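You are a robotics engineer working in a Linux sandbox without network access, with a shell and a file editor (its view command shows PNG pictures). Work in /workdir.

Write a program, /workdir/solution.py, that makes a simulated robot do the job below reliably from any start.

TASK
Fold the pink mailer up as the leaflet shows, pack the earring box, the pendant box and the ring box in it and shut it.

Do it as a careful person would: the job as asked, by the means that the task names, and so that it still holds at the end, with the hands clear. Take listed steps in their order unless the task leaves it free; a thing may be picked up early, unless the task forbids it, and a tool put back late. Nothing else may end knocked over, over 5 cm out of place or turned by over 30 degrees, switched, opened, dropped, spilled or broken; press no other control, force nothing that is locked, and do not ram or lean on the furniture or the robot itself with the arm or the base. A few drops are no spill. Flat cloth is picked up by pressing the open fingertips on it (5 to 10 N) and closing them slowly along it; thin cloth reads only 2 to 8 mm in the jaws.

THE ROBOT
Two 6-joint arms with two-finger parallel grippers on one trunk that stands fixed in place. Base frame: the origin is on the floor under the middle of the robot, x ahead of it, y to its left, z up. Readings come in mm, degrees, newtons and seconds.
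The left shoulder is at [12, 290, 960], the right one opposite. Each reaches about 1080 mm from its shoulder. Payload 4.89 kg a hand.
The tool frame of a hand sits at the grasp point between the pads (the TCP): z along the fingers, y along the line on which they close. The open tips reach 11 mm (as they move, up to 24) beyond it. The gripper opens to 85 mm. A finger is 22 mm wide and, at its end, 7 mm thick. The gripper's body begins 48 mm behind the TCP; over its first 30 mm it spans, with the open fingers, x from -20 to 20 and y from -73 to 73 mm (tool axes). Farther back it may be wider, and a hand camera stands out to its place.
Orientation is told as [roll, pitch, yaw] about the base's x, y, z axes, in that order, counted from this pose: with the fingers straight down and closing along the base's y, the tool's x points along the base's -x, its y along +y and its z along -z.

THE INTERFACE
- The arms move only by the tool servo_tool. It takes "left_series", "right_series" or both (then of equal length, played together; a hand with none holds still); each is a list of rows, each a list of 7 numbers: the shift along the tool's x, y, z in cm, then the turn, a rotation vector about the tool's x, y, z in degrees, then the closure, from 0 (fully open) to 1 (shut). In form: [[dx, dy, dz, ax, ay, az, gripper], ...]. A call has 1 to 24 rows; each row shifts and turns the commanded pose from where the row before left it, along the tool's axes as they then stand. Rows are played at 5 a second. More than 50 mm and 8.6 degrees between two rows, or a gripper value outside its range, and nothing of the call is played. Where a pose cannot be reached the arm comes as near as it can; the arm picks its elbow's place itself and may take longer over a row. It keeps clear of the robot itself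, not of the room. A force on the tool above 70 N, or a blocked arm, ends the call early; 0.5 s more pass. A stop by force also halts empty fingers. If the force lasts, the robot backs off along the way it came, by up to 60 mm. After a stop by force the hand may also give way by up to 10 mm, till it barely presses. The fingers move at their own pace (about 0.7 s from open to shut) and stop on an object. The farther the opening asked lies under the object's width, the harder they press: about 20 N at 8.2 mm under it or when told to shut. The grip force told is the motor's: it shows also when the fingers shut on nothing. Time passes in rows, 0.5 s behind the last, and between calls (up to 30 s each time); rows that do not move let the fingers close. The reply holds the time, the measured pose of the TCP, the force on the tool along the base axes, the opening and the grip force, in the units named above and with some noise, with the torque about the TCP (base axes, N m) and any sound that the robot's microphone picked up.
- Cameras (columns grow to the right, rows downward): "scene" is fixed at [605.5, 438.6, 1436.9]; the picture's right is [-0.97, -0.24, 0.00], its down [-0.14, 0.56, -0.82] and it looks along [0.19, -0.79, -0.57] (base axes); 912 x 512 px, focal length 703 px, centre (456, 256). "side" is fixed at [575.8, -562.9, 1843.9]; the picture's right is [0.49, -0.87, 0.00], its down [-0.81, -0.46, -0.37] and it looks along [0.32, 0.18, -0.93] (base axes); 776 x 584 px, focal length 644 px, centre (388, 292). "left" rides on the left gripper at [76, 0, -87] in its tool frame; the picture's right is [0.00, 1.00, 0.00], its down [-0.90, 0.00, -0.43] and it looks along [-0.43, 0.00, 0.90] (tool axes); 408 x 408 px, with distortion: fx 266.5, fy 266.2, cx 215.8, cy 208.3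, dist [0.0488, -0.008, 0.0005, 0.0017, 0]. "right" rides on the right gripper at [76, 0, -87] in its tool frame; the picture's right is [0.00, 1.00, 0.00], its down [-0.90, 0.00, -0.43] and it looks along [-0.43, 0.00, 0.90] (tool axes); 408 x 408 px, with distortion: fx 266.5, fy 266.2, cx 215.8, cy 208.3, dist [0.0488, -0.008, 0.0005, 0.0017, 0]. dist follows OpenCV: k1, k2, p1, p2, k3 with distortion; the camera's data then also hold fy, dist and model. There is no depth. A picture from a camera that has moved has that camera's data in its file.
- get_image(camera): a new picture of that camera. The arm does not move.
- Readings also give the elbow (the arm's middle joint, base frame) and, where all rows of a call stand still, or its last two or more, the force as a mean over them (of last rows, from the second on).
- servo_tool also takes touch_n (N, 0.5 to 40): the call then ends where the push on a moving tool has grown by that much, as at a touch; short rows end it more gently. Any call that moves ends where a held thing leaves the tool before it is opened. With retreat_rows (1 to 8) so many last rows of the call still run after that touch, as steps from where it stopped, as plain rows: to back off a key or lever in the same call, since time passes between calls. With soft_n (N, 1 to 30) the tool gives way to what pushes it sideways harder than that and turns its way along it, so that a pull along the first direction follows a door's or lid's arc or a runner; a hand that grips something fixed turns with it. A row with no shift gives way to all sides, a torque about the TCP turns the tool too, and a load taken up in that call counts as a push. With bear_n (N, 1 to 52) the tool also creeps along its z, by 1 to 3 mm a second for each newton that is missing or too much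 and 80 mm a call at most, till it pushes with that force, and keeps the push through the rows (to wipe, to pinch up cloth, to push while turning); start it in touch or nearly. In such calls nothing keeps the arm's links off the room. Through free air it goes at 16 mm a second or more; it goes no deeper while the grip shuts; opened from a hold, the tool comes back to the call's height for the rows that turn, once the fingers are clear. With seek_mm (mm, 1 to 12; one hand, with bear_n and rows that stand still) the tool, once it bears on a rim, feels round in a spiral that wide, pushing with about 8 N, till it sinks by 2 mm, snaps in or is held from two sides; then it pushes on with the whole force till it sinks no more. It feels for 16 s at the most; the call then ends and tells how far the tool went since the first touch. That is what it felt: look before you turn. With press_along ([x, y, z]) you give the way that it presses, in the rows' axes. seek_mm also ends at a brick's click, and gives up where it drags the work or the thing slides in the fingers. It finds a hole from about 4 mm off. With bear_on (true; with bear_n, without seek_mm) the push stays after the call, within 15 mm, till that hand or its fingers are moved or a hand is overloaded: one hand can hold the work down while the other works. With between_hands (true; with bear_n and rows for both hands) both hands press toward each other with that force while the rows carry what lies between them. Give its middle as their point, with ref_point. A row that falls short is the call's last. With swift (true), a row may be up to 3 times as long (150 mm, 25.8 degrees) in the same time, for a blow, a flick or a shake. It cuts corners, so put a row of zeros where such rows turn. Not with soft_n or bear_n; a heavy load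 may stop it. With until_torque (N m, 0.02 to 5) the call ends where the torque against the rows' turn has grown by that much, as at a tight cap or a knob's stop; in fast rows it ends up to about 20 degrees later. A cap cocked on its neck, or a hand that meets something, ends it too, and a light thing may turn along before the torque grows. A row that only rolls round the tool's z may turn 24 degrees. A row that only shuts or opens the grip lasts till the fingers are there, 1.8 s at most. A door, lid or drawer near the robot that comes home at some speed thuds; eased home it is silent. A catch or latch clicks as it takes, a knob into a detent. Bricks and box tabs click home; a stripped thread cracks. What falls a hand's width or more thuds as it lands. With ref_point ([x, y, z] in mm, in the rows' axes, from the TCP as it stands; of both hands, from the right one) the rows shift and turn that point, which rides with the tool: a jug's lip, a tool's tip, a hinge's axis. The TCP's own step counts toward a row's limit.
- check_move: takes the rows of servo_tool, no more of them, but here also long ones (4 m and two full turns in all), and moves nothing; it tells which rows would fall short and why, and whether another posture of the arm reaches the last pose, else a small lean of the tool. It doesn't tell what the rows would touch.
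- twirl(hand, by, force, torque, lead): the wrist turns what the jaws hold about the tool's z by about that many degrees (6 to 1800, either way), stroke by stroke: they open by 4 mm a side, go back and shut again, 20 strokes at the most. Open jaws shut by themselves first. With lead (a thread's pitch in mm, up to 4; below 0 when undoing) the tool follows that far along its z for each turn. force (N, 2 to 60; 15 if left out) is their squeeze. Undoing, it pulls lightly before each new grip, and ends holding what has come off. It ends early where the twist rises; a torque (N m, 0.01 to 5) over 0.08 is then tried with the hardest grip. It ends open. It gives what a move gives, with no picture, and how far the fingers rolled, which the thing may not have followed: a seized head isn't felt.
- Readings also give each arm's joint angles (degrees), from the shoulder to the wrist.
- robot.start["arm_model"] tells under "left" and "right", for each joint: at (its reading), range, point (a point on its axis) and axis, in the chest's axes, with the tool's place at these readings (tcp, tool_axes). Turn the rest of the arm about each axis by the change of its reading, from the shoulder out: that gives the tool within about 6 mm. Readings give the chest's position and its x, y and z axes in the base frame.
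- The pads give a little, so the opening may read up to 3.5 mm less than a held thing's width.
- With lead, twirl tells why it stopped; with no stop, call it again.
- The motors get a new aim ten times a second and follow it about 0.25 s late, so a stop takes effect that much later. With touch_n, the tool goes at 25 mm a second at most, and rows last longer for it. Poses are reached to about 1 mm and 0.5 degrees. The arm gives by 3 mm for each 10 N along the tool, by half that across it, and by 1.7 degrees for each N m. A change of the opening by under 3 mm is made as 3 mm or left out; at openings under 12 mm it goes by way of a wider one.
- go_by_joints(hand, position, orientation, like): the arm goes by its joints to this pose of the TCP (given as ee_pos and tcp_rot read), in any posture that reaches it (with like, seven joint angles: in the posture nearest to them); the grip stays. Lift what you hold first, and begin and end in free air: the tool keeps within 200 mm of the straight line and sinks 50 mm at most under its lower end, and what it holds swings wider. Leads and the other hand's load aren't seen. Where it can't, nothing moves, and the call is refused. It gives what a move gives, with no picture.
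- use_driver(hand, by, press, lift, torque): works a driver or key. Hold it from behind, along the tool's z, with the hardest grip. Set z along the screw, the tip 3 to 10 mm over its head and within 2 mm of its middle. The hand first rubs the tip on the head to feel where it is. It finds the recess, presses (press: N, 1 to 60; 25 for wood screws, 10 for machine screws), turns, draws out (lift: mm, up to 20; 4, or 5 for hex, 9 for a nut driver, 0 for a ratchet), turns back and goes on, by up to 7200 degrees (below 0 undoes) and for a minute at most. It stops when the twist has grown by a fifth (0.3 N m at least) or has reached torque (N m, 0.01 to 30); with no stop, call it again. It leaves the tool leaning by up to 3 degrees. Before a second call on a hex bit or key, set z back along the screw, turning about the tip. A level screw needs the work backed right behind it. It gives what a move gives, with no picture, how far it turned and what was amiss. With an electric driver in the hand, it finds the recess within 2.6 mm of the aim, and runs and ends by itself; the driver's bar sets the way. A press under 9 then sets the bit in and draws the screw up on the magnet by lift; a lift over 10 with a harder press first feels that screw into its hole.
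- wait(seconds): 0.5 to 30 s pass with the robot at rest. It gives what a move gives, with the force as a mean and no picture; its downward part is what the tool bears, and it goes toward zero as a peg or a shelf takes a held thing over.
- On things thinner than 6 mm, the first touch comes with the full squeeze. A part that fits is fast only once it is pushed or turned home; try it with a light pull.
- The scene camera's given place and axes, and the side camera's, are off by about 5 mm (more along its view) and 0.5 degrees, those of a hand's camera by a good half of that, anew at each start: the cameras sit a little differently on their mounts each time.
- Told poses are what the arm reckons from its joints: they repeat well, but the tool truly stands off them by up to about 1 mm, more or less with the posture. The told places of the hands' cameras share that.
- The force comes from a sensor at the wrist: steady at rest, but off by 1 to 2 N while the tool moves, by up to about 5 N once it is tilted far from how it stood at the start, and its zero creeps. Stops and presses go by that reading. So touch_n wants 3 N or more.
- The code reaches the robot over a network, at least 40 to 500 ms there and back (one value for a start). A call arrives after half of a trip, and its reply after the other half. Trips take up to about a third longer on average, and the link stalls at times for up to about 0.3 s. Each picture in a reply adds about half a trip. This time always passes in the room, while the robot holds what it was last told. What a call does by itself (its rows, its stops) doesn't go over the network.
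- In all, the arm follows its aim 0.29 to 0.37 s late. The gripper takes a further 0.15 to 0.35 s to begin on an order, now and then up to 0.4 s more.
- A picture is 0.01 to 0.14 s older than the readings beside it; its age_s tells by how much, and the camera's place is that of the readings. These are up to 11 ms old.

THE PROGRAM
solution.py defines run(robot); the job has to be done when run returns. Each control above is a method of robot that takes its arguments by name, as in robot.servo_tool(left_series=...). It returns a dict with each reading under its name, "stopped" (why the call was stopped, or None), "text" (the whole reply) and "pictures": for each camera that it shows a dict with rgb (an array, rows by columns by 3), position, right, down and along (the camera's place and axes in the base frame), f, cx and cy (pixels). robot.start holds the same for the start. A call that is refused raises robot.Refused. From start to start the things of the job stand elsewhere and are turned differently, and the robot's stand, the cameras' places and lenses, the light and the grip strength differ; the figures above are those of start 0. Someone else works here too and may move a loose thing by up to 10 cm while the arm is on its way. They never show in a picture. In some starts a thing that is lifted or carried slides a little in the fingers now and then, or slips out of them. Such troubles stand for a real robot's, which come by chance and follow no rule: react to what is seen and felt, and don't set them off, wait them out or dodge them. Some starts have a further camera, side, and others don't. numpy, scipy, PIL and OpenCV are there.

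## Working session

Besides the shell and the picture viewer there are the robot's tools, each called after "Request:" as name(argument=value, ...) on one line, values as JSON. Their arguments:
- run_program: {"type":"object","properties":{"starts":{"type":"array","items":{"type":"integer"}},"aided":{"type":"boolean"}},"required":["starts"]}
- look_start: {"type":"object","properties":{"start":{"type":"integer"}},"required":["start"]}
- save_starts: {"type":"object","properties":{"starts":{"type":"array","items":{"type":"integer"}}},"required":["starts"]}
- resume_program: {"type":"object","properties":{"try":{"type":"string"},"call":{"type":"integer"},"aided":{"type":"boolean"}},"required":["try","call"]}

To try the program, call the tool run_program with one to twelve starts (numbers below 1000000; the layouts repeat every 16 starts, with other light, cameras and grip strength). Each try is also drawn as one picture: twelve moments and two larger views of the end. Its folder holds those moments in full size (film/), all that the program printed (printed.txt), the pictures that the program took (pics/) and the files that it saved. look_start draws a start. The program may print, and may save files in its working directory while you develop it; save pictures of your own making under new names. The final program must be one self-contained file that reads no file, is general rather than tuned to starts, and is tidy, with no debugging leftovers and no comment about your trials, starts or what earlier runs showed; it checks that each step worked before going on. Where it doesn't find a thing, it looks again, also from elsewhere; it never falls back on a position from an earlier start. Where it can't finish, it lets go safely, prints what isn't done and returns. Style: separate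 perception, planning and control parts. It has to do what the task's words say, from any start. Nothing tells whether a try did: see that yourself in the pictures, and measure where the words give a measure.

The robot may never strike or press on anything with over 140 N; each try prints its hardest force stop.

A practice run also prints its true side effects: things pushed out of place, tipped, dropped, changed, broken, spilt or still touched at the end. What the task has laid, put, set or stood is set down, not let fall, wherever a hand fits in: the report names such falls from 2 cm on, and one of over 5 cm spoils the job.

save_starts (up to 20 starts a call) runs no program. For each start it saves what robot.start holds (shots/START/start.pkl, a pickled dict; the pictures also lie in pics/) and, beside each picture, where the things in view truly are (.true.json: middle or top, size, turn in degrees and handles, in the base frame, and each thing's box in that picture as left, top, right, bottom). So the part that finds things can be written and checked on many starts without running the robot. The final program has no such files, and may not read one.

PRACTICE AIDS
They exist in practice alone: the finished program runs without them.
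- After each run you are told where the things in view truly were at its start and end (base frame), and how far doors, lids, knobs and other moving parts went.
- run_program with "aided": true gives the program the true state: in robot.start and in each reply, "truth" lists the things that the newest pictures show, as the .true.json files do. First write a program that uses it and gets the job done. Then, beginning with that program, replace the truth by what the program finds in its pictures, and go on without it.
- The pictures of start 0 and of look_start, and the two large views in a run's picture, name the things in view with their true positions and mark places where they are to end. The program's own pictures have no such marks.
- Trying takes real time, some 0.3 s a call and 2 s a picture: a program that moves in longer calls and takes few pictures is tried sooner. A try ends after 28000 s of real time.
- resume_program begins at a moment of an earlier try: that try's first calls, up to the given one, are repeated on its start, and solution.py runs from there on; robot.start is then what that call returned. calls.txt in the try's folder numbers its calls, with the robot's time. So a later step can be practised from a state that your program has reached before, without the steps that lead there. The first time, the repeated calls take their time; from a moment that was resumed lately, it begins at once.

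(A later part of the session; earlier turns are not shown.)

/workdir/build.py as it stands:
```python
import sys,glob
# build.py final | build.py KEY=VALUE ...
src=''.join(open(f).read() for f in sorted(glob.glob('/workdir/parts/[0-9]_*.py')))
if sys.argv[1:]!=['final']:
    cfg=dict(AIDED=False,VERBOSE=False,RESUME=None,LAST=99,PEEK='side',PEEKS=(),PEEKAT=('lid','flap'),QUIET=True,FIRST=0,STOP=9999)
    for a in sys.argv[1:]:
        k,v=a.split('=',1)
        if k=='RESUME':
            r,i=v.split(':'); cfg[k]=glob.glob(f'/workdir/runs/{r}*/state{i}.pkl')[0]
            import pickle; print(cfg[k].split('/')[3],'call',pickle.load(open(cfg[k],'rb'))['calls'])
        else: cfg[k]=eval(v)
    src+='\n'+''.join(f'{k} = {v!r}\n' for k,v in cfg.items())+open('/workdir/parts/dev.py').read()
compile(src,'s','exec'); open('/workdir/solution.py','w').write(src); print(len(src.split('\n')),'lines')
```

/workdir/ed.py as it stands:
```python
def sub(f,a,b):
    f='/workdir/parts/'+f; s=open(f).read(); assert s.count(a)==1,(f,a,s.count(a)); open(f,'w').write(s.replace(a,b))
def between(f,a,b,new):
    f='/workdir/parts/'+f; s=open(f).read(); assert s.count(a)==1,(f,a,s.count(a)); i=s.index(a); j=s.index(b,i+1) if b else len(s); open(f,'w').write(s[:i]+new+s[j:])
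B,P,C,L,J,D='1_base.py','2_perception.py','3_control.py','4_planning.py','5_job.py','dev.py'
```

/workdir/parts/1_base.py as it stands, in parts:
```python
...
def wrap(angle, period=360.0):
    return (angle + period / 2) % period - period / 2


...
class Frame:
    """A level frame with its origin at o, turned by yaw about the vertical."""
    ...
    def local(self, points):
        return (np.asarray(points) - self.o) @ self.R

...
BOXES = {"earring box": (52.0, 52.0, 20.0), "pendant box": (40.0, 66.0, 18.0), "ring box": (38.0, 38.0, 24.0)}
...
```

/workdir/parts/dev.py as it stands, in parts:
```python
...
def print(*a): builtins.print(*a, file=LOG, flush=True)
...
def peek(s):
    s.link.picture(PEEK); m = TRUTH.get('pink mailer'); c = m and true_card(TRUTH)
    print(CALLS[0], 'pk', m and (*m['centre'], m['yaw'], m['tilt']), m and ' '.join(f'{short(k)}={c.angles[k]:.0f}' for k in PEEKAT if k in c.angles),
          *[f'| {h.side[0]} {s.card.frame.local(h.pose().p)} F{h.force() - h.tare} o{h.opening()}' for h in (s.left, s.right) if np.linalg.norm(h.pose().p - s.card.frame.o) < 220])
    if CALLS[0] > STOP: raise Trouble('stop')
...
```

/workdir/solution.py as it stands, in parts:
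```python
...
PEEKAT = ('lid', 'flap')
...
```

Request:
resume_program(try="073_start9", call=407, aided=true)

```text
start 9: the program ran to its end; ended at 896 s after 59 calls; force stops 0; side effects: mailer lid is still touched; picture: runs/075_start9/film.png
truly, at the start (base frame, mm): pink mailer middle [815.0, -434.0, 741.0], turned 24.0 degrees; earring box middle [657.0, -176.0, 750.0], turned 178.0 degrees; pink mailer inside top [814.0, -431.0, 743.0], turned 24.0 degrees; pendant box middle [774.0, -144.0, 749.0], turned 0.0 degrees; ring box middle [918.0, -210.0, 752.0], turned 170.0 degrees; pink mailer left inner wall middle [668.0, -500.0, 741.0], turned to 0.0 degrees (shut 90.0, open 0.0); pink mailer left back ear middle [694.0, -410.0, 741.0], turned to 0.0 degrees (shut 90.0, open 0.0); pink mailer left wall top middle [692.0, -489.0, 741.0], turned to -0.0 degrees (shut 90.0, open 0.0); pink mailer left lid wing middle [675.0, -338.0, 741.0], turned to 0.0 degrees (shut 90.0, open 0.0); pink mailer left outer wall middle [717.0, -478.0, 741.0], turned to -0.0 degrees (shut 90.0, open 0.0); polish jar middle [705.0, 15.0, 760.0], turned -90.0 degrees; cleaner bottle middle [705.0, -42.0, 773.0], turned -90.0 degrees; wax stick middle [763.0, 15.0, 763.0], turned -90.0 degrees; pink mailer left front ear middle [752.0, -541.0, 741.0], turned to -0.0 degrees (shut 90.0, open 0.0); ear back tin middle [767.0, -42.0, 760.0], turned -90.0 degrees; pink mailer lid middle [756.0, -302.0, 741.0], turned to -0.0 degrees (shut 90.0, open 0.0)
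truly, at the end (base frame, mm): pink mailer middle [650.0, -336.0, 741.0], turned -93.0 degrees; earring box middle [650.0, -377.0, 753.0], turned 176.0 degrees; pink mailer inside top [654.0, -337.0, 743.0], turned -93.0 degrees; pendant box middle [653.0, -289.0, 752.0], turned -93.0 degrees; ring box middle [652.0, -329.0, 755.0], turned 177.0 degrees; pink mailer lid middle [651.0, -336.0, 787.0], turned to 91.5 degrees (shut 90.0, open 0.0); pink mailer front wall middle [601.0, -334.0, 765.0], turned to 89.2 degrees (shut 90.0, open 0.0); pink mailer tuck flap middle [604.0, -334.0, 764.0], turned to 87.9 degrees (shut 90.0, open 0.0); pink mailer left lid wing middle [654.0, -266.0, 770.0], turned to 94.4 degrees (shut 90.0, open 0.0); pink mailer right lid wing middle [647.0, -407.0, 770.0], turned to 93.7 degrees (shut 90.0, open 0.0); pink mailer left wall top middle [654.0, -256.0, 789.0], turned to 91.9 degrees (shut 90.0, open 0.0); pink mailer right wall top middle [646.0, -417.0, 789.0], turned to 92.3 degrees (shut 90.0, open 0.0); pink mailer left front ear middle [626.0, -255.0, 764.0], turned to 89.4 degrees (shut 90.0, open 0.0); pink mailer right front ear middle [618.0, -415.0, 764.0], turned to 89.4 degrees (shut 90.0, open 0.0); pink mailer left inner wall middle [654.0, -260.0, 766.0], turned to 87.3 degrees (shut 90.0, open 0.0); pink mailer back wall middle [699.0, -339.0, 766.0], turned to 91.3 degrees (shut 90.0, open 0.0)
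truly, parts that move: pink mailer left inner wall turns from 90 (shut) to 0 (open) degrees: 0 at the start, 0 to 109.5 on the way, 87.3 at the end; pink mailer left back ear turns from 90 (shut) to 0 (open) degrees: 0 at the start, 0 to 170.6 on the way, 89.4 at the end; pink mailer left wall top turns from 90 (shut) to 0 (open) degrees: -0 at the start, -0 to 98.4 on the way, 91.9 at the end; pink mailer left lid wing turns from 90 (shut) to 0 (open) degrees: 0 at the start, 0 to 171.9 on the way, 94.4 at the end; pink mailer left outer wall turns from 90 (shut) to 0 (open) degrees: -0 at the start, -0.1 to 90.4 on the way, 89.4 at the end; pink mailer left front ear turns from 90 (shut) to 0 (open) degrees: -0 at the start, -0 to 169.9 on the way, 89.4 at the end; pink mailer lid turns from 90 (shut) to 0 (open) degrees: -0 at the start, -9.3 to 91.5 on the way, 91.5 at the end; pink mailer back wall turns from 90 (shut) to 0 (open) degrees: -0 at the start, -0.1 to 91.6 on the way, 91.3 at the end
466 TROUBLE stop
```

```bash
cd /workdir; grep -v '^  ' runs/075_start9/log.txt | cut -c1-200; grep 'row' runs/075_start9/log.txt
```

```text
== 9 shutting the lid call 407 
409 pk (656.0, -337.0, 741.0, -92.0, 0) lid=-1 flap=64
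412 pk (656.0, -337.0, 741.0, -92.0, 0) lid=-1 flap=64
413 card 0.89 [ 656. -337.] -92.0 t0 err [ 0.1 -0.1] -0.7 lid=-1(-1) | earr [39.  2.] -1 | pend [-46.   0.] 0 | ring [-7.  2.] -1
415 pk (656.0, -337.0, 741.0, -92.0, 0) lid=-1 flap=64 | r [ -0.2  42.1 204. ] F[-0.5 -0.5  1. ] o25.6
417 pk (656.0, -337.0, 741.0, -92.0, 0) lid=-1 flap=64 | r [  0.4  41.4 183.4] F[-0.2  0.3  0. ] o25.6
419 pk (656.0, -337.0, 741.0, -92.0, 0) lid=3 flap=78 | r [ -0.   31.  173.4] F[-0.5 -0.4  1.1] o25.6
421 pk (654.0, -337.0, 741.0, -92.0, 0) lid=14 flap=82 | r [  0.2   6.4 160.1] F[ 1.3 -0.1  2.3] o29.9
423 pk (653.0, -337.0, 741.0, -93.0, 0) lid=24 flap=91 | r [ -0.3  -6.2 145.9] F[ 0.5 -0.5  2. ] o32.0
425 pk (652.0, -337.0, 741.0, -93.0, 0) lid=30 flap=100 | r [ -0.1 -11.  132. ] F[-0.2  0.   4.7] o36.7
427 pk (652.0, -337.0, 741.0, -93.0, 0) lid=38 flap=110 | r [ -0.1 -17.1 119.8] F[-1.1  0.1  3.8] o36.7
429 pk (654.0, -337.0, 741.0, -93.0, 0) lid=45 flap=117 | r [ -0.1 -23.1 111. ] F[-0.3  0.6  2.3] o33.1
431 pk (657.0, -337.0, 741.0, -93.0, 0) lid=54 flap=118 | r [  0.2 -28.6 101.1] F[-1.7  0.5  2.2] o32.0
433 pk (658.0, -337.0, 741.0, -93.0, 0) lid=62 flap=116 | r [  0.2 -33.8  90.9] F[-1.4  0.7  2.9] o32.4
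435 pk (662.0, -337.0, 741.0, -93.0, 0) lid=68 flap=105 | r [ -0.3 -35.9  81.9] F[-0.8  0.2  1.6] o35.6
437 pk (658.0, -337.0, 741.0, -93.0, 0) lid=74 flap=101 | r [ -0.3 -40.2  81.9] F[0.6 0.  1.1] o38.5
439 pk (658.0, -337.0, 741.0, -93.0, 0) lid=76 flap=100 | r [ -0.2 -36.4  84.4] F[ 0.  -1.2  6.2] o38.5
441 pk (658.0, -337.0, 741.0, -93.0, 0) lid=77 flap=100 | r [ -0.3 -34.4  84.9] F[ 2.   0.5 15.4] o36.7
443 pk (658.0, -337.0, 741.0, -93.0, 0) lid=77 flap=100 | r [ -0.3 -32.3  83.4] F[ 6.6  0.5 23.9] o38.2
445 pk (654.0, -337.0, 741.0, -93.0, 0) lid=78 flap=100 | r [ -0.2 -31.1  80.1] F[ 8.5 -0.4 29.4] o40.3
448 pk (651.0, -336.0, 741.0, -93.0, 0) lid=76 flap=100 | r [ -0.7 -32.6 151.7] F[ 0.1  0.5 -0.4] o36.0
450 pk (651.0, -336.0, 741.0, -93.0, 0) lid=76 flap=100
453 pk (651.0, -336.0, 741.0, -93.0, 0) lid=76 flap=100
454 card 0.92 [ 651. -336.] -93.0 t0 err [0.4 0. ] -0.2 flap=100(88) lid=76(77) | earr [41.  2.] -1 | pend [-46.  -0.] 0 | ring [-7.  2.] 0
456 pk (651.0, -336.0, 741.0, -93.0, 0) lid=76 flap=100 | r [  0.1 -49.2 104.9] F[-0.3 -0.3  1. ] o37.4
458 pk (651.0, -336.0, 741.0, -93.0, 0) lid=76 flap=100 | r [  0.4 -41.7  85.3] F[-0.1  0.2 -0.1] o37.4
460 pk (651.0, -336.0, 741.0, -93.0, 0) lid=78 flap=99 | r [ -0.2 -37.4  83. ] F[-0.4 -0.7  0.7] o37.4
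462 pk (650.0, -336.0, 741.0, -93.0, 0) lid=84 flap=95 | r [ -0.3 -36.3  78.5] F[-0.2 -0.3  2.2] o37.4
464 pk (650.0, -336.0, 741.0, -93.0, 0) lid=90 flap=90 | r [ -0.1 -36.7  72.1] F[-0.2 -0.2  2.3] o37.4
466 pk (650.0, -336.0, 741.0, -93.0, 0) lid=92 flap=88 | r [ -0.1 -35.7  69.3] F[-0.1  0.2  8.3] o38.2
466 TROUBLE stop ['shut_lid', 'g', 'peek']
  446 r [ 622.5 -335.2  885.1] F [ 0.2  0.4 -0.8] o 36.0 row 2 held thing left the tool 
```

```bash
cd /workdir; cat > t_rec.py <<'E'
from pt import *
import sys
for r in sys.argv[1:]:
    R=pickle.load(open(f'runs/{r}/rec.pkl','rb'))
    print(r)
    for x in R:
        T=x['truth']
        if 'shut_lid' in x['line'] and 'card' in x:
            m=T['pink mailer']; f=Frame(*m['centre'][:2],740,m['yaw'])
            print(' ',x['call'],*[f"{k[12:]}={v['now']}" for k,v in T.items() if 'now' in v and any(w in k for w in('lid','flap'))],*[f"{n[:4]}{f.local(T[n]['centre']).round()}{wrap(T[n]['yaw']-m['yaw'],90):.0f}" for n in BOXES if n in T])
E
python3 t_rec.py 075_start9 073_start9 073_start19 073_start23 073_start12 073_start14 072_start11 070_start6; ls runs/075_start9/pics | tail -24
```

```text
075_start9
  413 tuck flap=64.3 right lid wing=93.8 lid=-1.4 left lid wing=94.4 earr[39.  2. 13.]-1 pend[-46.   0.  12.]0 ring[-7.  2. 15.]-1
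  454 right lid wing=93.7 lid=76.5 tuck flap=99.9 left lid wing=94.5 earr[41.  2. 13.]-1 pend[-46.  -0.  12.]0 ring[-7.  2. 15.]0
073_start9
  411 tuck flap=64.3 right lid wing=93.8 lid=-1.4 left lid wing=94.4 earr[39.  2. 13.]-1 pend[-46.   0.  12.]0 ring[-7.  2. 15.]-1
  433 right lid wing=93.7 lid=76.1 tuck flap=100.0 left lid wing=94.5 earr[40.  3. 13.]0 pend[-48.  -1.  12.]0 ring[-8.  2. 15.]0
  445 right lid wing=93.7 lid=76.4 tuck flap=99.8 left lid wing=94.5 earr[40.  3. 13.]0 pend[-47.  -0.  12.]0 ring[-8.  3. 15.]0
  456 right lid wing=93.7 lid=91.5 tuck flap=87.9 earr[41.  2. 13.]-1 pend[-46.   0.  12.]-1 ring[-7.  2. 15.]-1
073_start19
  409 tuck flap=67.4 right lid wing=93.0 lid=-1.3 left lid wing=93.2 earr[39.  0. 13.]0 pend[-45.   2.  12.]0 ring[-6. -0. 15.]0
  431 right lid wing=93.0 lid=75.2 tuck flap=100.6 left lid wing=93.4 earr[41.  0. 13.]-1 pend[-48.   1.  12.]0 ring[-8. -0. 15.]0
  442 right lid wing=93.0 lid=91.5 tuck flap=88.0 earr[42.  1. 13.]-1 pend[-48.   2.  12.]0 ring[-7.  1. 15.]0
073_start23
  396 tuck flap=65.4 right lid wing=95.8 lid=-1.4 left lid wing=94.2 earr[40.  2. 13.]0 pend[-45.   3.  12.]0 ring[-5. -1. 15.]1
  418 right lid wing=95.9 lid=73.3 tuck flap=101.4 left lid wing=94.2 earr[38.  2. 13.]0 pend[-47.   2.  12.]1 ring[-7. -1. 15.]0
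  429 right lid wing=95.8 lid=91.5 tuck flap=87.9 earr[39.  2. 13.]0 pend[-47.   1.  12.]1 ring[-6. -1. 15.]1
073_start12
  407 tuck flap=64.4 right lid wing=91.9 lid=-1.3 left lid wing=91.7 earr[40.  3. 13.]0 pend[-44.   1.  12.]0 ring[-5.  2. 15.]0
  428 right lid wing=91.9 lid=91.5 tuck flap=87.9 earr[42.  3. 13.]0 pend[-46.   1.  12.]0 ring[-5.  2. 15.]0
073_start14
  405 right lid wing=93.2 tuck flap=64.5 lid=-1.4 left lid wing=91.9 earr[40. -1. 13.]0 pend[-44.   4.  12.]0 ring[-6.  2. 15.]0
  426 right lid wing=93.2 lid=91.5 tuck flap=88.0 earr[42. -1. 13.]0 pend[-48.   3.  12.]0 ring[-6.  0. 15.]0
072_start11
070_start6
  412 tuck flap=63.9 right lid wing=94.5 lid=-1.4 left lid wing=92.0 earr[39.  2. 13.]0 pend[-45.   2.  12.]0 ring[-6. -0. 15.]0
  434 right lid wing=94.5 lid=91.5 tuck flap=88.0 earr[41.  1. 13.]-1 pend[-49.   1.  12.]0 ring[-6. -0. 15.]-1
497_right.json
497_right.png
500_right.json
500_right.png
502_right.json
502_right.png
503_right.json
503_right.png
505_right.json
505_right.png
506_right.json
506_right.png
509_right.json
509_right.png
511_right.json
511_right.png
513_right.json
513_right.png
515_right.json
515_right.png
517_right.json
517_right.png
519_right.json
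519_right.png
```

```bash
cd /workdir; python3 - <<'E'
import glob,cv2,numpy as np,json
fs=sorted(glob.glob('runs/075_start9/pics/*_right.png'))[-17:]
print([f[-13:-10] for f in fs])
ims=[cv2.imread(f) for f in [fs[i] for i in (0,1,2,3,4,5,7,13,14)]]
cv2.imwrite('pics/a.png',np.vstack([np.hstack(ims[i:i+3]) for i in (0,3,6)]))
E
```

```text
['487', '489', '491', '493', '495', '497', '500', '502', '503', '505', '506', '509', '511', '513', '515', '517', '519']
```

View /workdir/pics/a.png

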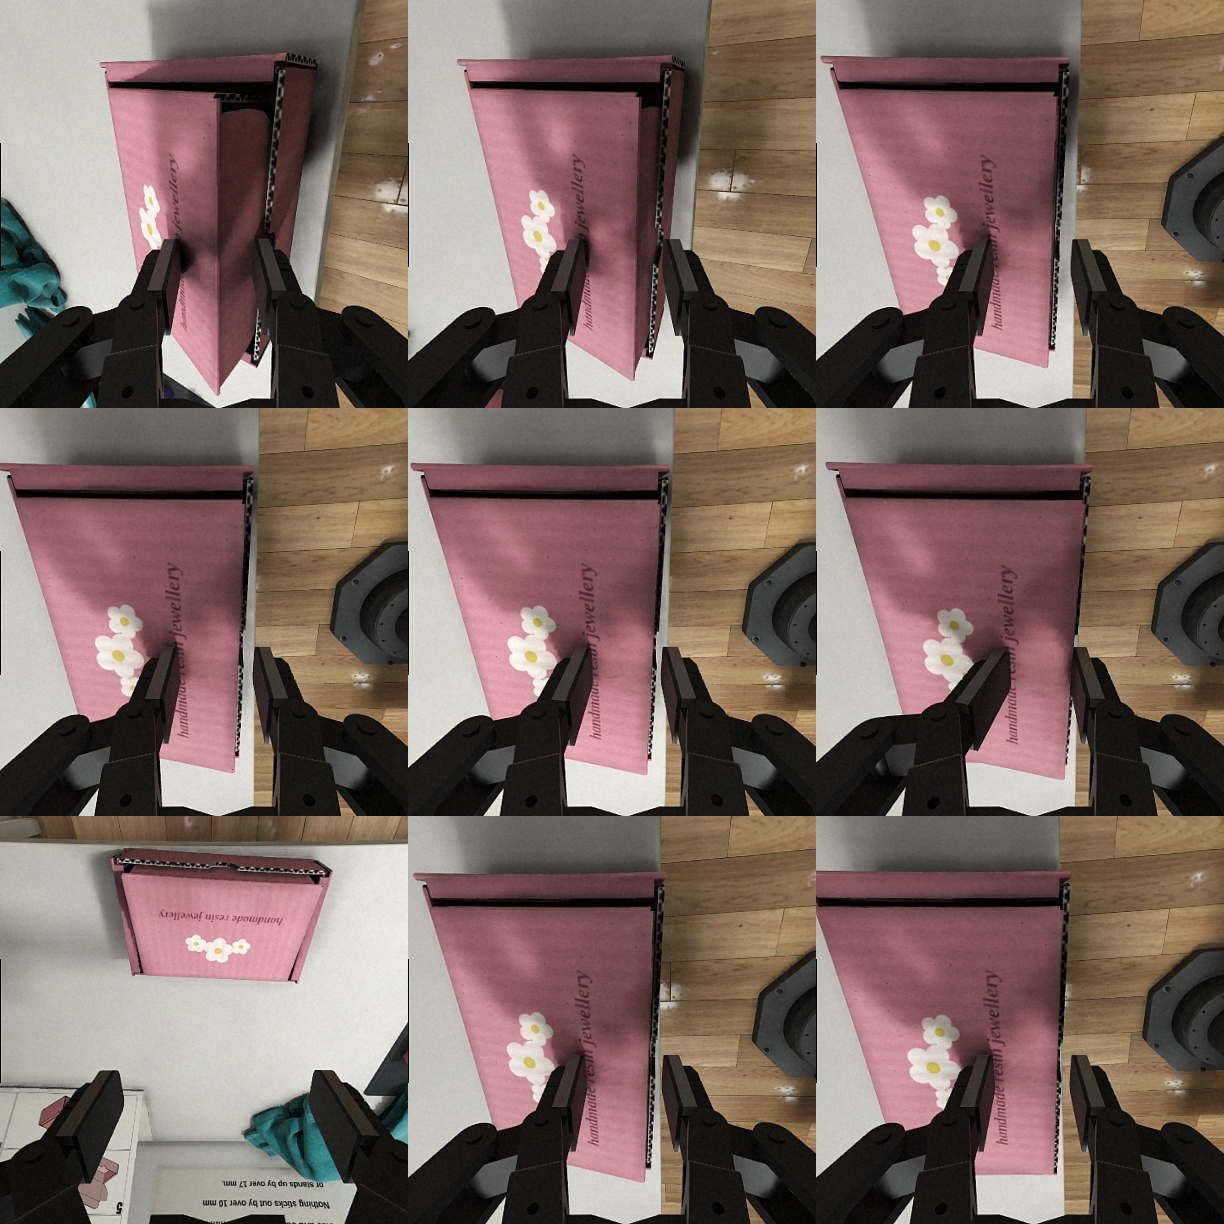

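```bash
cd /workdir; python3 - <<'E'
from ed import *
sub(D,"""          *[f'| {h.side[0]}""","""          *[f"{n[:2]}{TRUTH[n]['centre']}{TRUTH[n]['yaw']:.0f}" for n in BOXES if n in TRUTH and 'boxes' in PEEKAT],
          *[f'| {h.side[0]}""")
E
python3 build.py RESUME=073_start9:9 FIRST=9 "PEEK='right'" "PEEKS=[('Hand','follow')]" "PEEKAT=('lid','left wing','boxes')" STOP=450; grep -n "call" runs/073_start9/log.txt | tail -3; sed -n '/== 8/,/== 9/p' runs/073_start9/log.txt | cut -c1-200
```

```text
073_start9 call 407
1852 lines
38:== 7 folding the wings call 291 
41:== 8 packing the boxes call 331 
49:== 9 shutting the lid call 407 
== 8 packing the boxes call 331 
333 card 0.96 [ 656. -339.] -92.0 t0 err [0.3 0.7] -0.5 
351 card 0.97 [ 657. -339.] -92.0 t0 err [0.3 0.7] -0.5  | earr [10.  1.] -1
358 card 0.95 [ 657. -339.] -92.0 t0 err [ 0.2 -0.1] -0.6  | earr [41.  1.] -1
374 card 0.97 [ 657. -339.] -92.0 t0 err [0.3 0.6] -0.5  | earr [41.  2.] -1 | pend [-32.  -0.] -1
381 card 0.96 [ 657. -339.] -92.0 t0 err [0.  0.3] -0.5  | earr [41.  2.] -1 | pend [-49.   0.] -1
395 card 0.96 [ 657. -339.] -92.0 t0 err [0.3 0.5] -0.5  | earr [41.  2.] -1 | pend [-49.   0.] -1 | ring [-7.  2.] -1
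407 card 0.98 [ 656. -337.] -92.0 t0 err [0.1 0.1] -0.7  | earr [39.  2.] -1 | pend [-46.   0.] 0 | ring [-7.  2.] -1
== 9 shutting the lid call 407 
```

Request:
resume_program(try="073_start9", call=407, aided=true)

```text
start 9: the program ran to its end; ended at 887 s after 46 calls; force stops 0; side effects: none; picture: runs/076_start9/film.png
truly, at the start (base frame, mm): pink mailer middle [815.0, -434.0, 741.0], turned 24.0 degrees; earring box middle [657.0, -176.0, 750.0], turned 178.0 degrees; pink mailer inside top [814.0, -431.0, 743.0], turned 24.0 degrees; pendant box middle [774.0, -144.0, 749.0], turned 0.0 degrees; ring box middle [918.0, -210.0, 752.0], turned 170.0 degrees; pink mailer left inner wall middle [668.0, -500.0, 741.0], turned to 0.0 degrees (shut 90.0, open 0.0); pink mailer left back ear middle [694.0, -410.0, 741.0], turned to 0.0 degrees (shut 90.0, open 0.0); pink mailer left wall top middle [692.0, -489.0, 741.0], turned to -0.0 degrees (shut 90.0, open 0.0); pink mailer left lid wing middle [675.0, -338.0, 741.0], turned to 0.0 degrees (shut 90.0, open 0.0); pink mailer left outer wall middle [717.0, -478.0, 741.0], turned to -0.0 degrees (shut 90.0, open 0.0); polish jar middle [705.0, 15.0, 760.0], turned -90.0 degrees; cleaner bottle middle [705.0, -42.0, 773.0], turned -90.0 degrees; wax stick middle [763.0, 15.0, 763.0], turned -90.0 degrees; pink mailer left front ear middle [752.0, -541.0, 741.0], turned to -0.0 degrees (shut 90.0, open 0.0); ear back tin middle [767.0, -42.0, 760.0], turned -90.0 degrees; pink mailer lid middle [756.0, -302.0, 741.0], turned to -0.0 degrees (shut 90.0, open 0.0)
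truly, at the end (base frame, mm): pink mailer middle [650.0, -336.0, 741.0], turned -92.0 degrees; earring box middle [650.0, -377.0, 753.0], turned 177.0 degrees; pendant box middle [651.0, -288.0, 752.0], turned -93.0 degrees; ring box middle [652.0, -329.0, 755.0], turned 177.0 degrees; pink mailer right wall top middle [646.0, -417.0, 789.0], turned to 92.5 degrees (shut 90.0, open 0.0); pink mailer right lid wing middle [644.0, -407.0, 783.0], turned to 93.7 degrees (shut 90.0, open 0.0); pink mailer right outer wall middle [646.0, -420.0, 766.0], turned to 89.4 degrees (shut 90.0, open 0.0); pink mailer right inner wall middle [646.0, -413.0, 766.0], turned to 86.7 degrees (shut 90.0, open 0.0); pink mailer lid middle [651.0, -336.0, 800.0], turned to 76.2 degrees (shut 90.0, open 0.0); pink mailer right back ear middle [674.0, -418.0, 764.0], turned to 89.4 degrees (shut 90.0, open 0.0); pink mailer tuck flap middle [604.0, -335.0, 789.0], turned to 100.0 degrees (shut 90.0, open 0.0); pink mailer front wall middle [600.0, -334.0, 765.0], turned to 89.5 degrees (shut 90.0, open 0.0); pink mailer back wall middle [698.0, -338.0, 766.0], turned to 91.4 degrees (shut 90.0, open 0.0); pink mailer left lid wing middle [650.0, -266.0, 783.0], turned to 96.4 degrees (shut 90.0, open 0.0); pink mailer left wall top middle [653.0, -256.0, 789.0], turned to 91.9 degrees (shut 90.0, open 0.0); pink mailer left outer wall middle [653.0, -253.0, 766.0], turned to 89.4 degrees (shut 90.0, open 0.0)
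truly, parts that move: pink mailer left inner wall turns from 90 (shut) to 0 (open) degrees: 0 at the start, 0 to 87.3 on the way, 87.3 at the end; pink mailer left back ear turns from 90 (shut) to 0 (open) degrees: 0 at the start, 0 to 0 on the way, 0 at the end; pink mailer left wall top turns from 90 (shut) to 0 (open) degrees: -0 at the start, -0 to 91.9 on the way, 91.9 at the end; pink mailer left lid wing turns from 90 (shut) to 0 (open) degrees: 0 at the start, 0 to 96.4 on the way, 96.4 at the end; pink mailer left outer wall turns from 90 (shut) to 0 (open) degrees: -0 at the start, -0 to 89.4 on the way, 89.4 at the end; pink mailer left front ear turns from 90 (shut) to 0 (open) degrees: -0 at the start, -0 to 89.4 on the way, 89.4 at the end; pink mailer lid turns from 90 (shut) to 0 (open) degrees: -0 at the start, -1.4 to 77.4 on the way, 76.2 at the end; pink mailer tuck flap turns from 90 (shut) to 0 (open) degrees: 64.3 at the start, 64.3 to 117.1 on the way, 100 at the end
453 TROUBLE stop
```

```bash
cd /workdir; grep -v '^  ' runs/076_start9/log.txt | cut -c1-220 | sed 's/\.0,/,/g'
```

```text
== 9 shutting the lid call 407 
409 pk (656, -337, 741, -92, 0) lid=-1 lw=94 ea[657, -376, 753.0]177 pe[658, -291, 752.0]-92 ri[658, -330, 755.0]177
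412 pk (656, -337, 741, -92, 0) lid=-1 lw=94 ea[657, -376, 753.0]177 pe[658, -291, 752.0]-92 ri[658, -330, 755.0]177
413 card 0.90 [ 656. -337.] -92.0 t0 err [-0.3  0. ] -0.7 lid=-1(-2) | earr [39.  2.] -1 | pend [-46.   0.] 0 | ring [-7.  2.] -1
415 pk (656, -337, 741, -92, 0) lid=-1 lw=94 ea[657, -376, 753.0]177 pe[658, -291, 752.0]-92 ri[658, -330, 755.0]177 | r [ -0.7  41.5 204.2] F[-0.5  0.   1.3] o25.6
417 pk (656, -337, 741, -92, 0) lid=-1 lw=94 ea[657, -376, 753.0]177 pe[658, -291, 752.0]-92 ri[658, -330, 755.0]177 | r [ -0.   42.2 183.5] F[-0.4 -0.3 -0.2] o25.6
419 pk (656, -337, 741, -92, 0) lid=3 lw=94 ea[657, -376, 753.0]177 pe[658, -291, 752.0]-92 ri[658, -330, 755.0]177 | r [  0.4  30.9 173.1] F[-0.1 -0.7  1.1] o25.6
421 pk (654, -337, 741, -93, 0) lid=14 lw=94 ea[655, -376, 753.0]177 pe[656, -290, 752.0]-93 ri[656, -330, 755.0]177 | r [  0.2   5.6 159.9] F[ 1.3 -0.2  2.6] o29.9
423 pk (652, -337, 741, -93, 0) lid=23 lw=94 ea[653, -376, 753.0]177 pe[654, -290, 752.0]-93 ri[655, -330, 755.0]177 | r [ -0.1  -5.7 146.3] F[ 0.7 -0.5  2.7] o32.4
425 pk (652, -337, 741, -93, 0) lid=30 lw=94 ea[653, -376, 753.0]177 pe[654, -290, 752.0]-93 ri[654, -330, 755.0]177 | r [  0.1 -11.2 131.4] F[0.4 0.  4. ] o36.7
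427 pk (652, -337, 741, -93, 0) lid=38 lw=94 ea[653, -376, 753.0]177 pe[654, -290, 752.0]-93 ri[654, -330, 755.0]177 | r [  0.6 -17.6 119.5] F[-1.  -0.2  3.7] o36.7
429 pk (654, -337, 741, -93, 0) lid=46 lw=94 ea[655, -376, 753.0]177 pe[656, -289, 752.0]-93 ri[656, -330, 755.0]177 | r [  0.3 -23.7 110.5] F[-1.1  0.4  2.7] o32.4
431 pk (657, -337, 741, -93, 0) lid=54 lw=94 ea[657, -377, 753.0]177 pe[659, -289, 752.0]-93 ri[659, -330, 755.0]177 | r [  0.5 -29.2 100.9] F[-1.6  0.3  2.4] o32.8
433 pk (658, -337, 741, -93, 0) lid=62 lw=94 ea[658, -377, 753.0]177 pe[660, -289, 752.0]-92 ri[660, -330, 755.0]177 | r [  0.3 -34.7  91. ] F[-1.2 -0.6  2.3] o32.8
435 pk (662, -338, 741, -93, 0) lid=70 lw=94 ea[662, -378, 753.0]177 pe[663, -289, 752.0]-93 ri[664, -330, 755.0]177 | r [  0.5 -36.4  81.8] F[ 0.6 -0.4  1.4] o33.1
437 pk (658, -337, 741, -93, 0) lid=74 lw=94 ea[658, -378, 753.0]176 pe[660, -288, 752.0]-93 ri[660, -330, 755.0]176 | r [  0.1 -40.7  81.9] F[ 0.4 -1.1  0.1] o37.4
439 pk (658, -337, 741, -93, 0) lid=76 lw=94 ea[658, -378, 753.0]177 pe[660, -288, 752.0]-93 ri[660, -330, 755.0]176 | r [  0.3 -37.   84.6] F[ 0.9 -1.   5.6] o38.2
441 pk (658, -337, 741, -93, 0) lid=77 lw=95 ea[658, -378, 753.0]177 pe[660, -288, 752.0]-93 ri[660, -330, 755.0]176 | r [  0.2 -34.3  84.8] F[ 3.  -0.5 15. ] o38.9
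443 pk (658, -337, 741, -93, 0) lid=77 lw=96 ea[658, -378, 753.0]177 pe[660, -288, 752.0]-93 ri[660, -330, 755.0]176 | r [  0.2 -32.   82.9] F[ 7.9  0.4 22.7] o40.0
445 pk (653, -336, 741, -93, 0) lid=77 lw=96 ea[653, -377, 753.0]177 pe[655, -288, 752.0]-93 ri[655, -329, 755.0]176 | r [ -0.1 -31.4  79. ] F[ 8.8  1.  26.8] o42.1
448 pk (650, -336, 741, -92, 0) lid=76 lw=96 ea[650, -377, 753.0]177 pe[651, -288, 752.0]-93 ri[652, -329, 755.0]177 | r [  0.2 -33.1 150.9] F[-0.1 -0.6 -0.9] o36.0
450 pk (650, -336, 741, -92, 0) lid=76 lw=96 ea[650, -377, 753.0]177 pe[651, -288, 752.0]-93 ri[652, -329, 755.0]177
453 pk (650, -336, 741, -92, 0) lid=76 lw=96 ea[650, -377, 753.0]177 pe[651, -288, 752.0]-93 ri[652, -329, 755.0]177
453 TROUBLE stop ['shut_lid', 'look_at_card', '<genexpr>', 'shoot', 'travel', 'travel', 'g', 'peek']
```

```bash
cd /workdir; grep -h 'rw=\|lw=' runs/07[0-3]*/log.txt | grep card | grep -o 'card.*' | grep -o '\(rw\|lw\)=[0-9]*([0-9]*)' | tr '\n' ' '; python3 - <<'E'
import pickle,glob,numpy as np
for r in sorted(glob.glob('/workdir/runs/07[0-3]*/rec.pkl')):
    R=pickle.load(open(r,'rb')); o=[]
    for x in R:
        if 'fold_wing' in x['line'] and x.get('card'):
            w=x['doubtful'][0]; t=x['truth'].get('pink mailer '+w.replace('wing','lid wing'))
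            o.append('%s %s est %.1f'%(w[0],t and t['now'],x['card'][2][w]))
    print(r.split('/')[3],o)
E
```

```text
rw=92(92) lw=92(93) rw=95(95) lw=92(92) rw=92(90) lw=92(93) rw=93(93) lw=92(93) rw=93(94) lw=93(95) rw=96(96) lw=94(95) rw=94(94) lw=94(95) 070_start11 ['r 92.2 est 92.2', 'l 92.2 est 93.1']
070_start15 []
070_start3 []
070_start4 []
070_start6 ['r 94.6 est 94.9', 'l 92.0 est 91.9']
070_start7 []
071_start11 []
072_start11 []
073_start12 ['r 92.0 est 90.3', 'l 91.7 est 92.8']
073_start14 ['r 93.3 est 93.1', 'l 91.9 est 92.8']
073_start19 ['r 93.1 est 94.1', 'l 93.2 est 94.5']
073_start23 ['r 95.9 est 95.5', 'l 94.2 est 95.3']
073_start31 []
073_start9 ['r 93.8 est 94.1', 'l 94.4 est 94.8']
```

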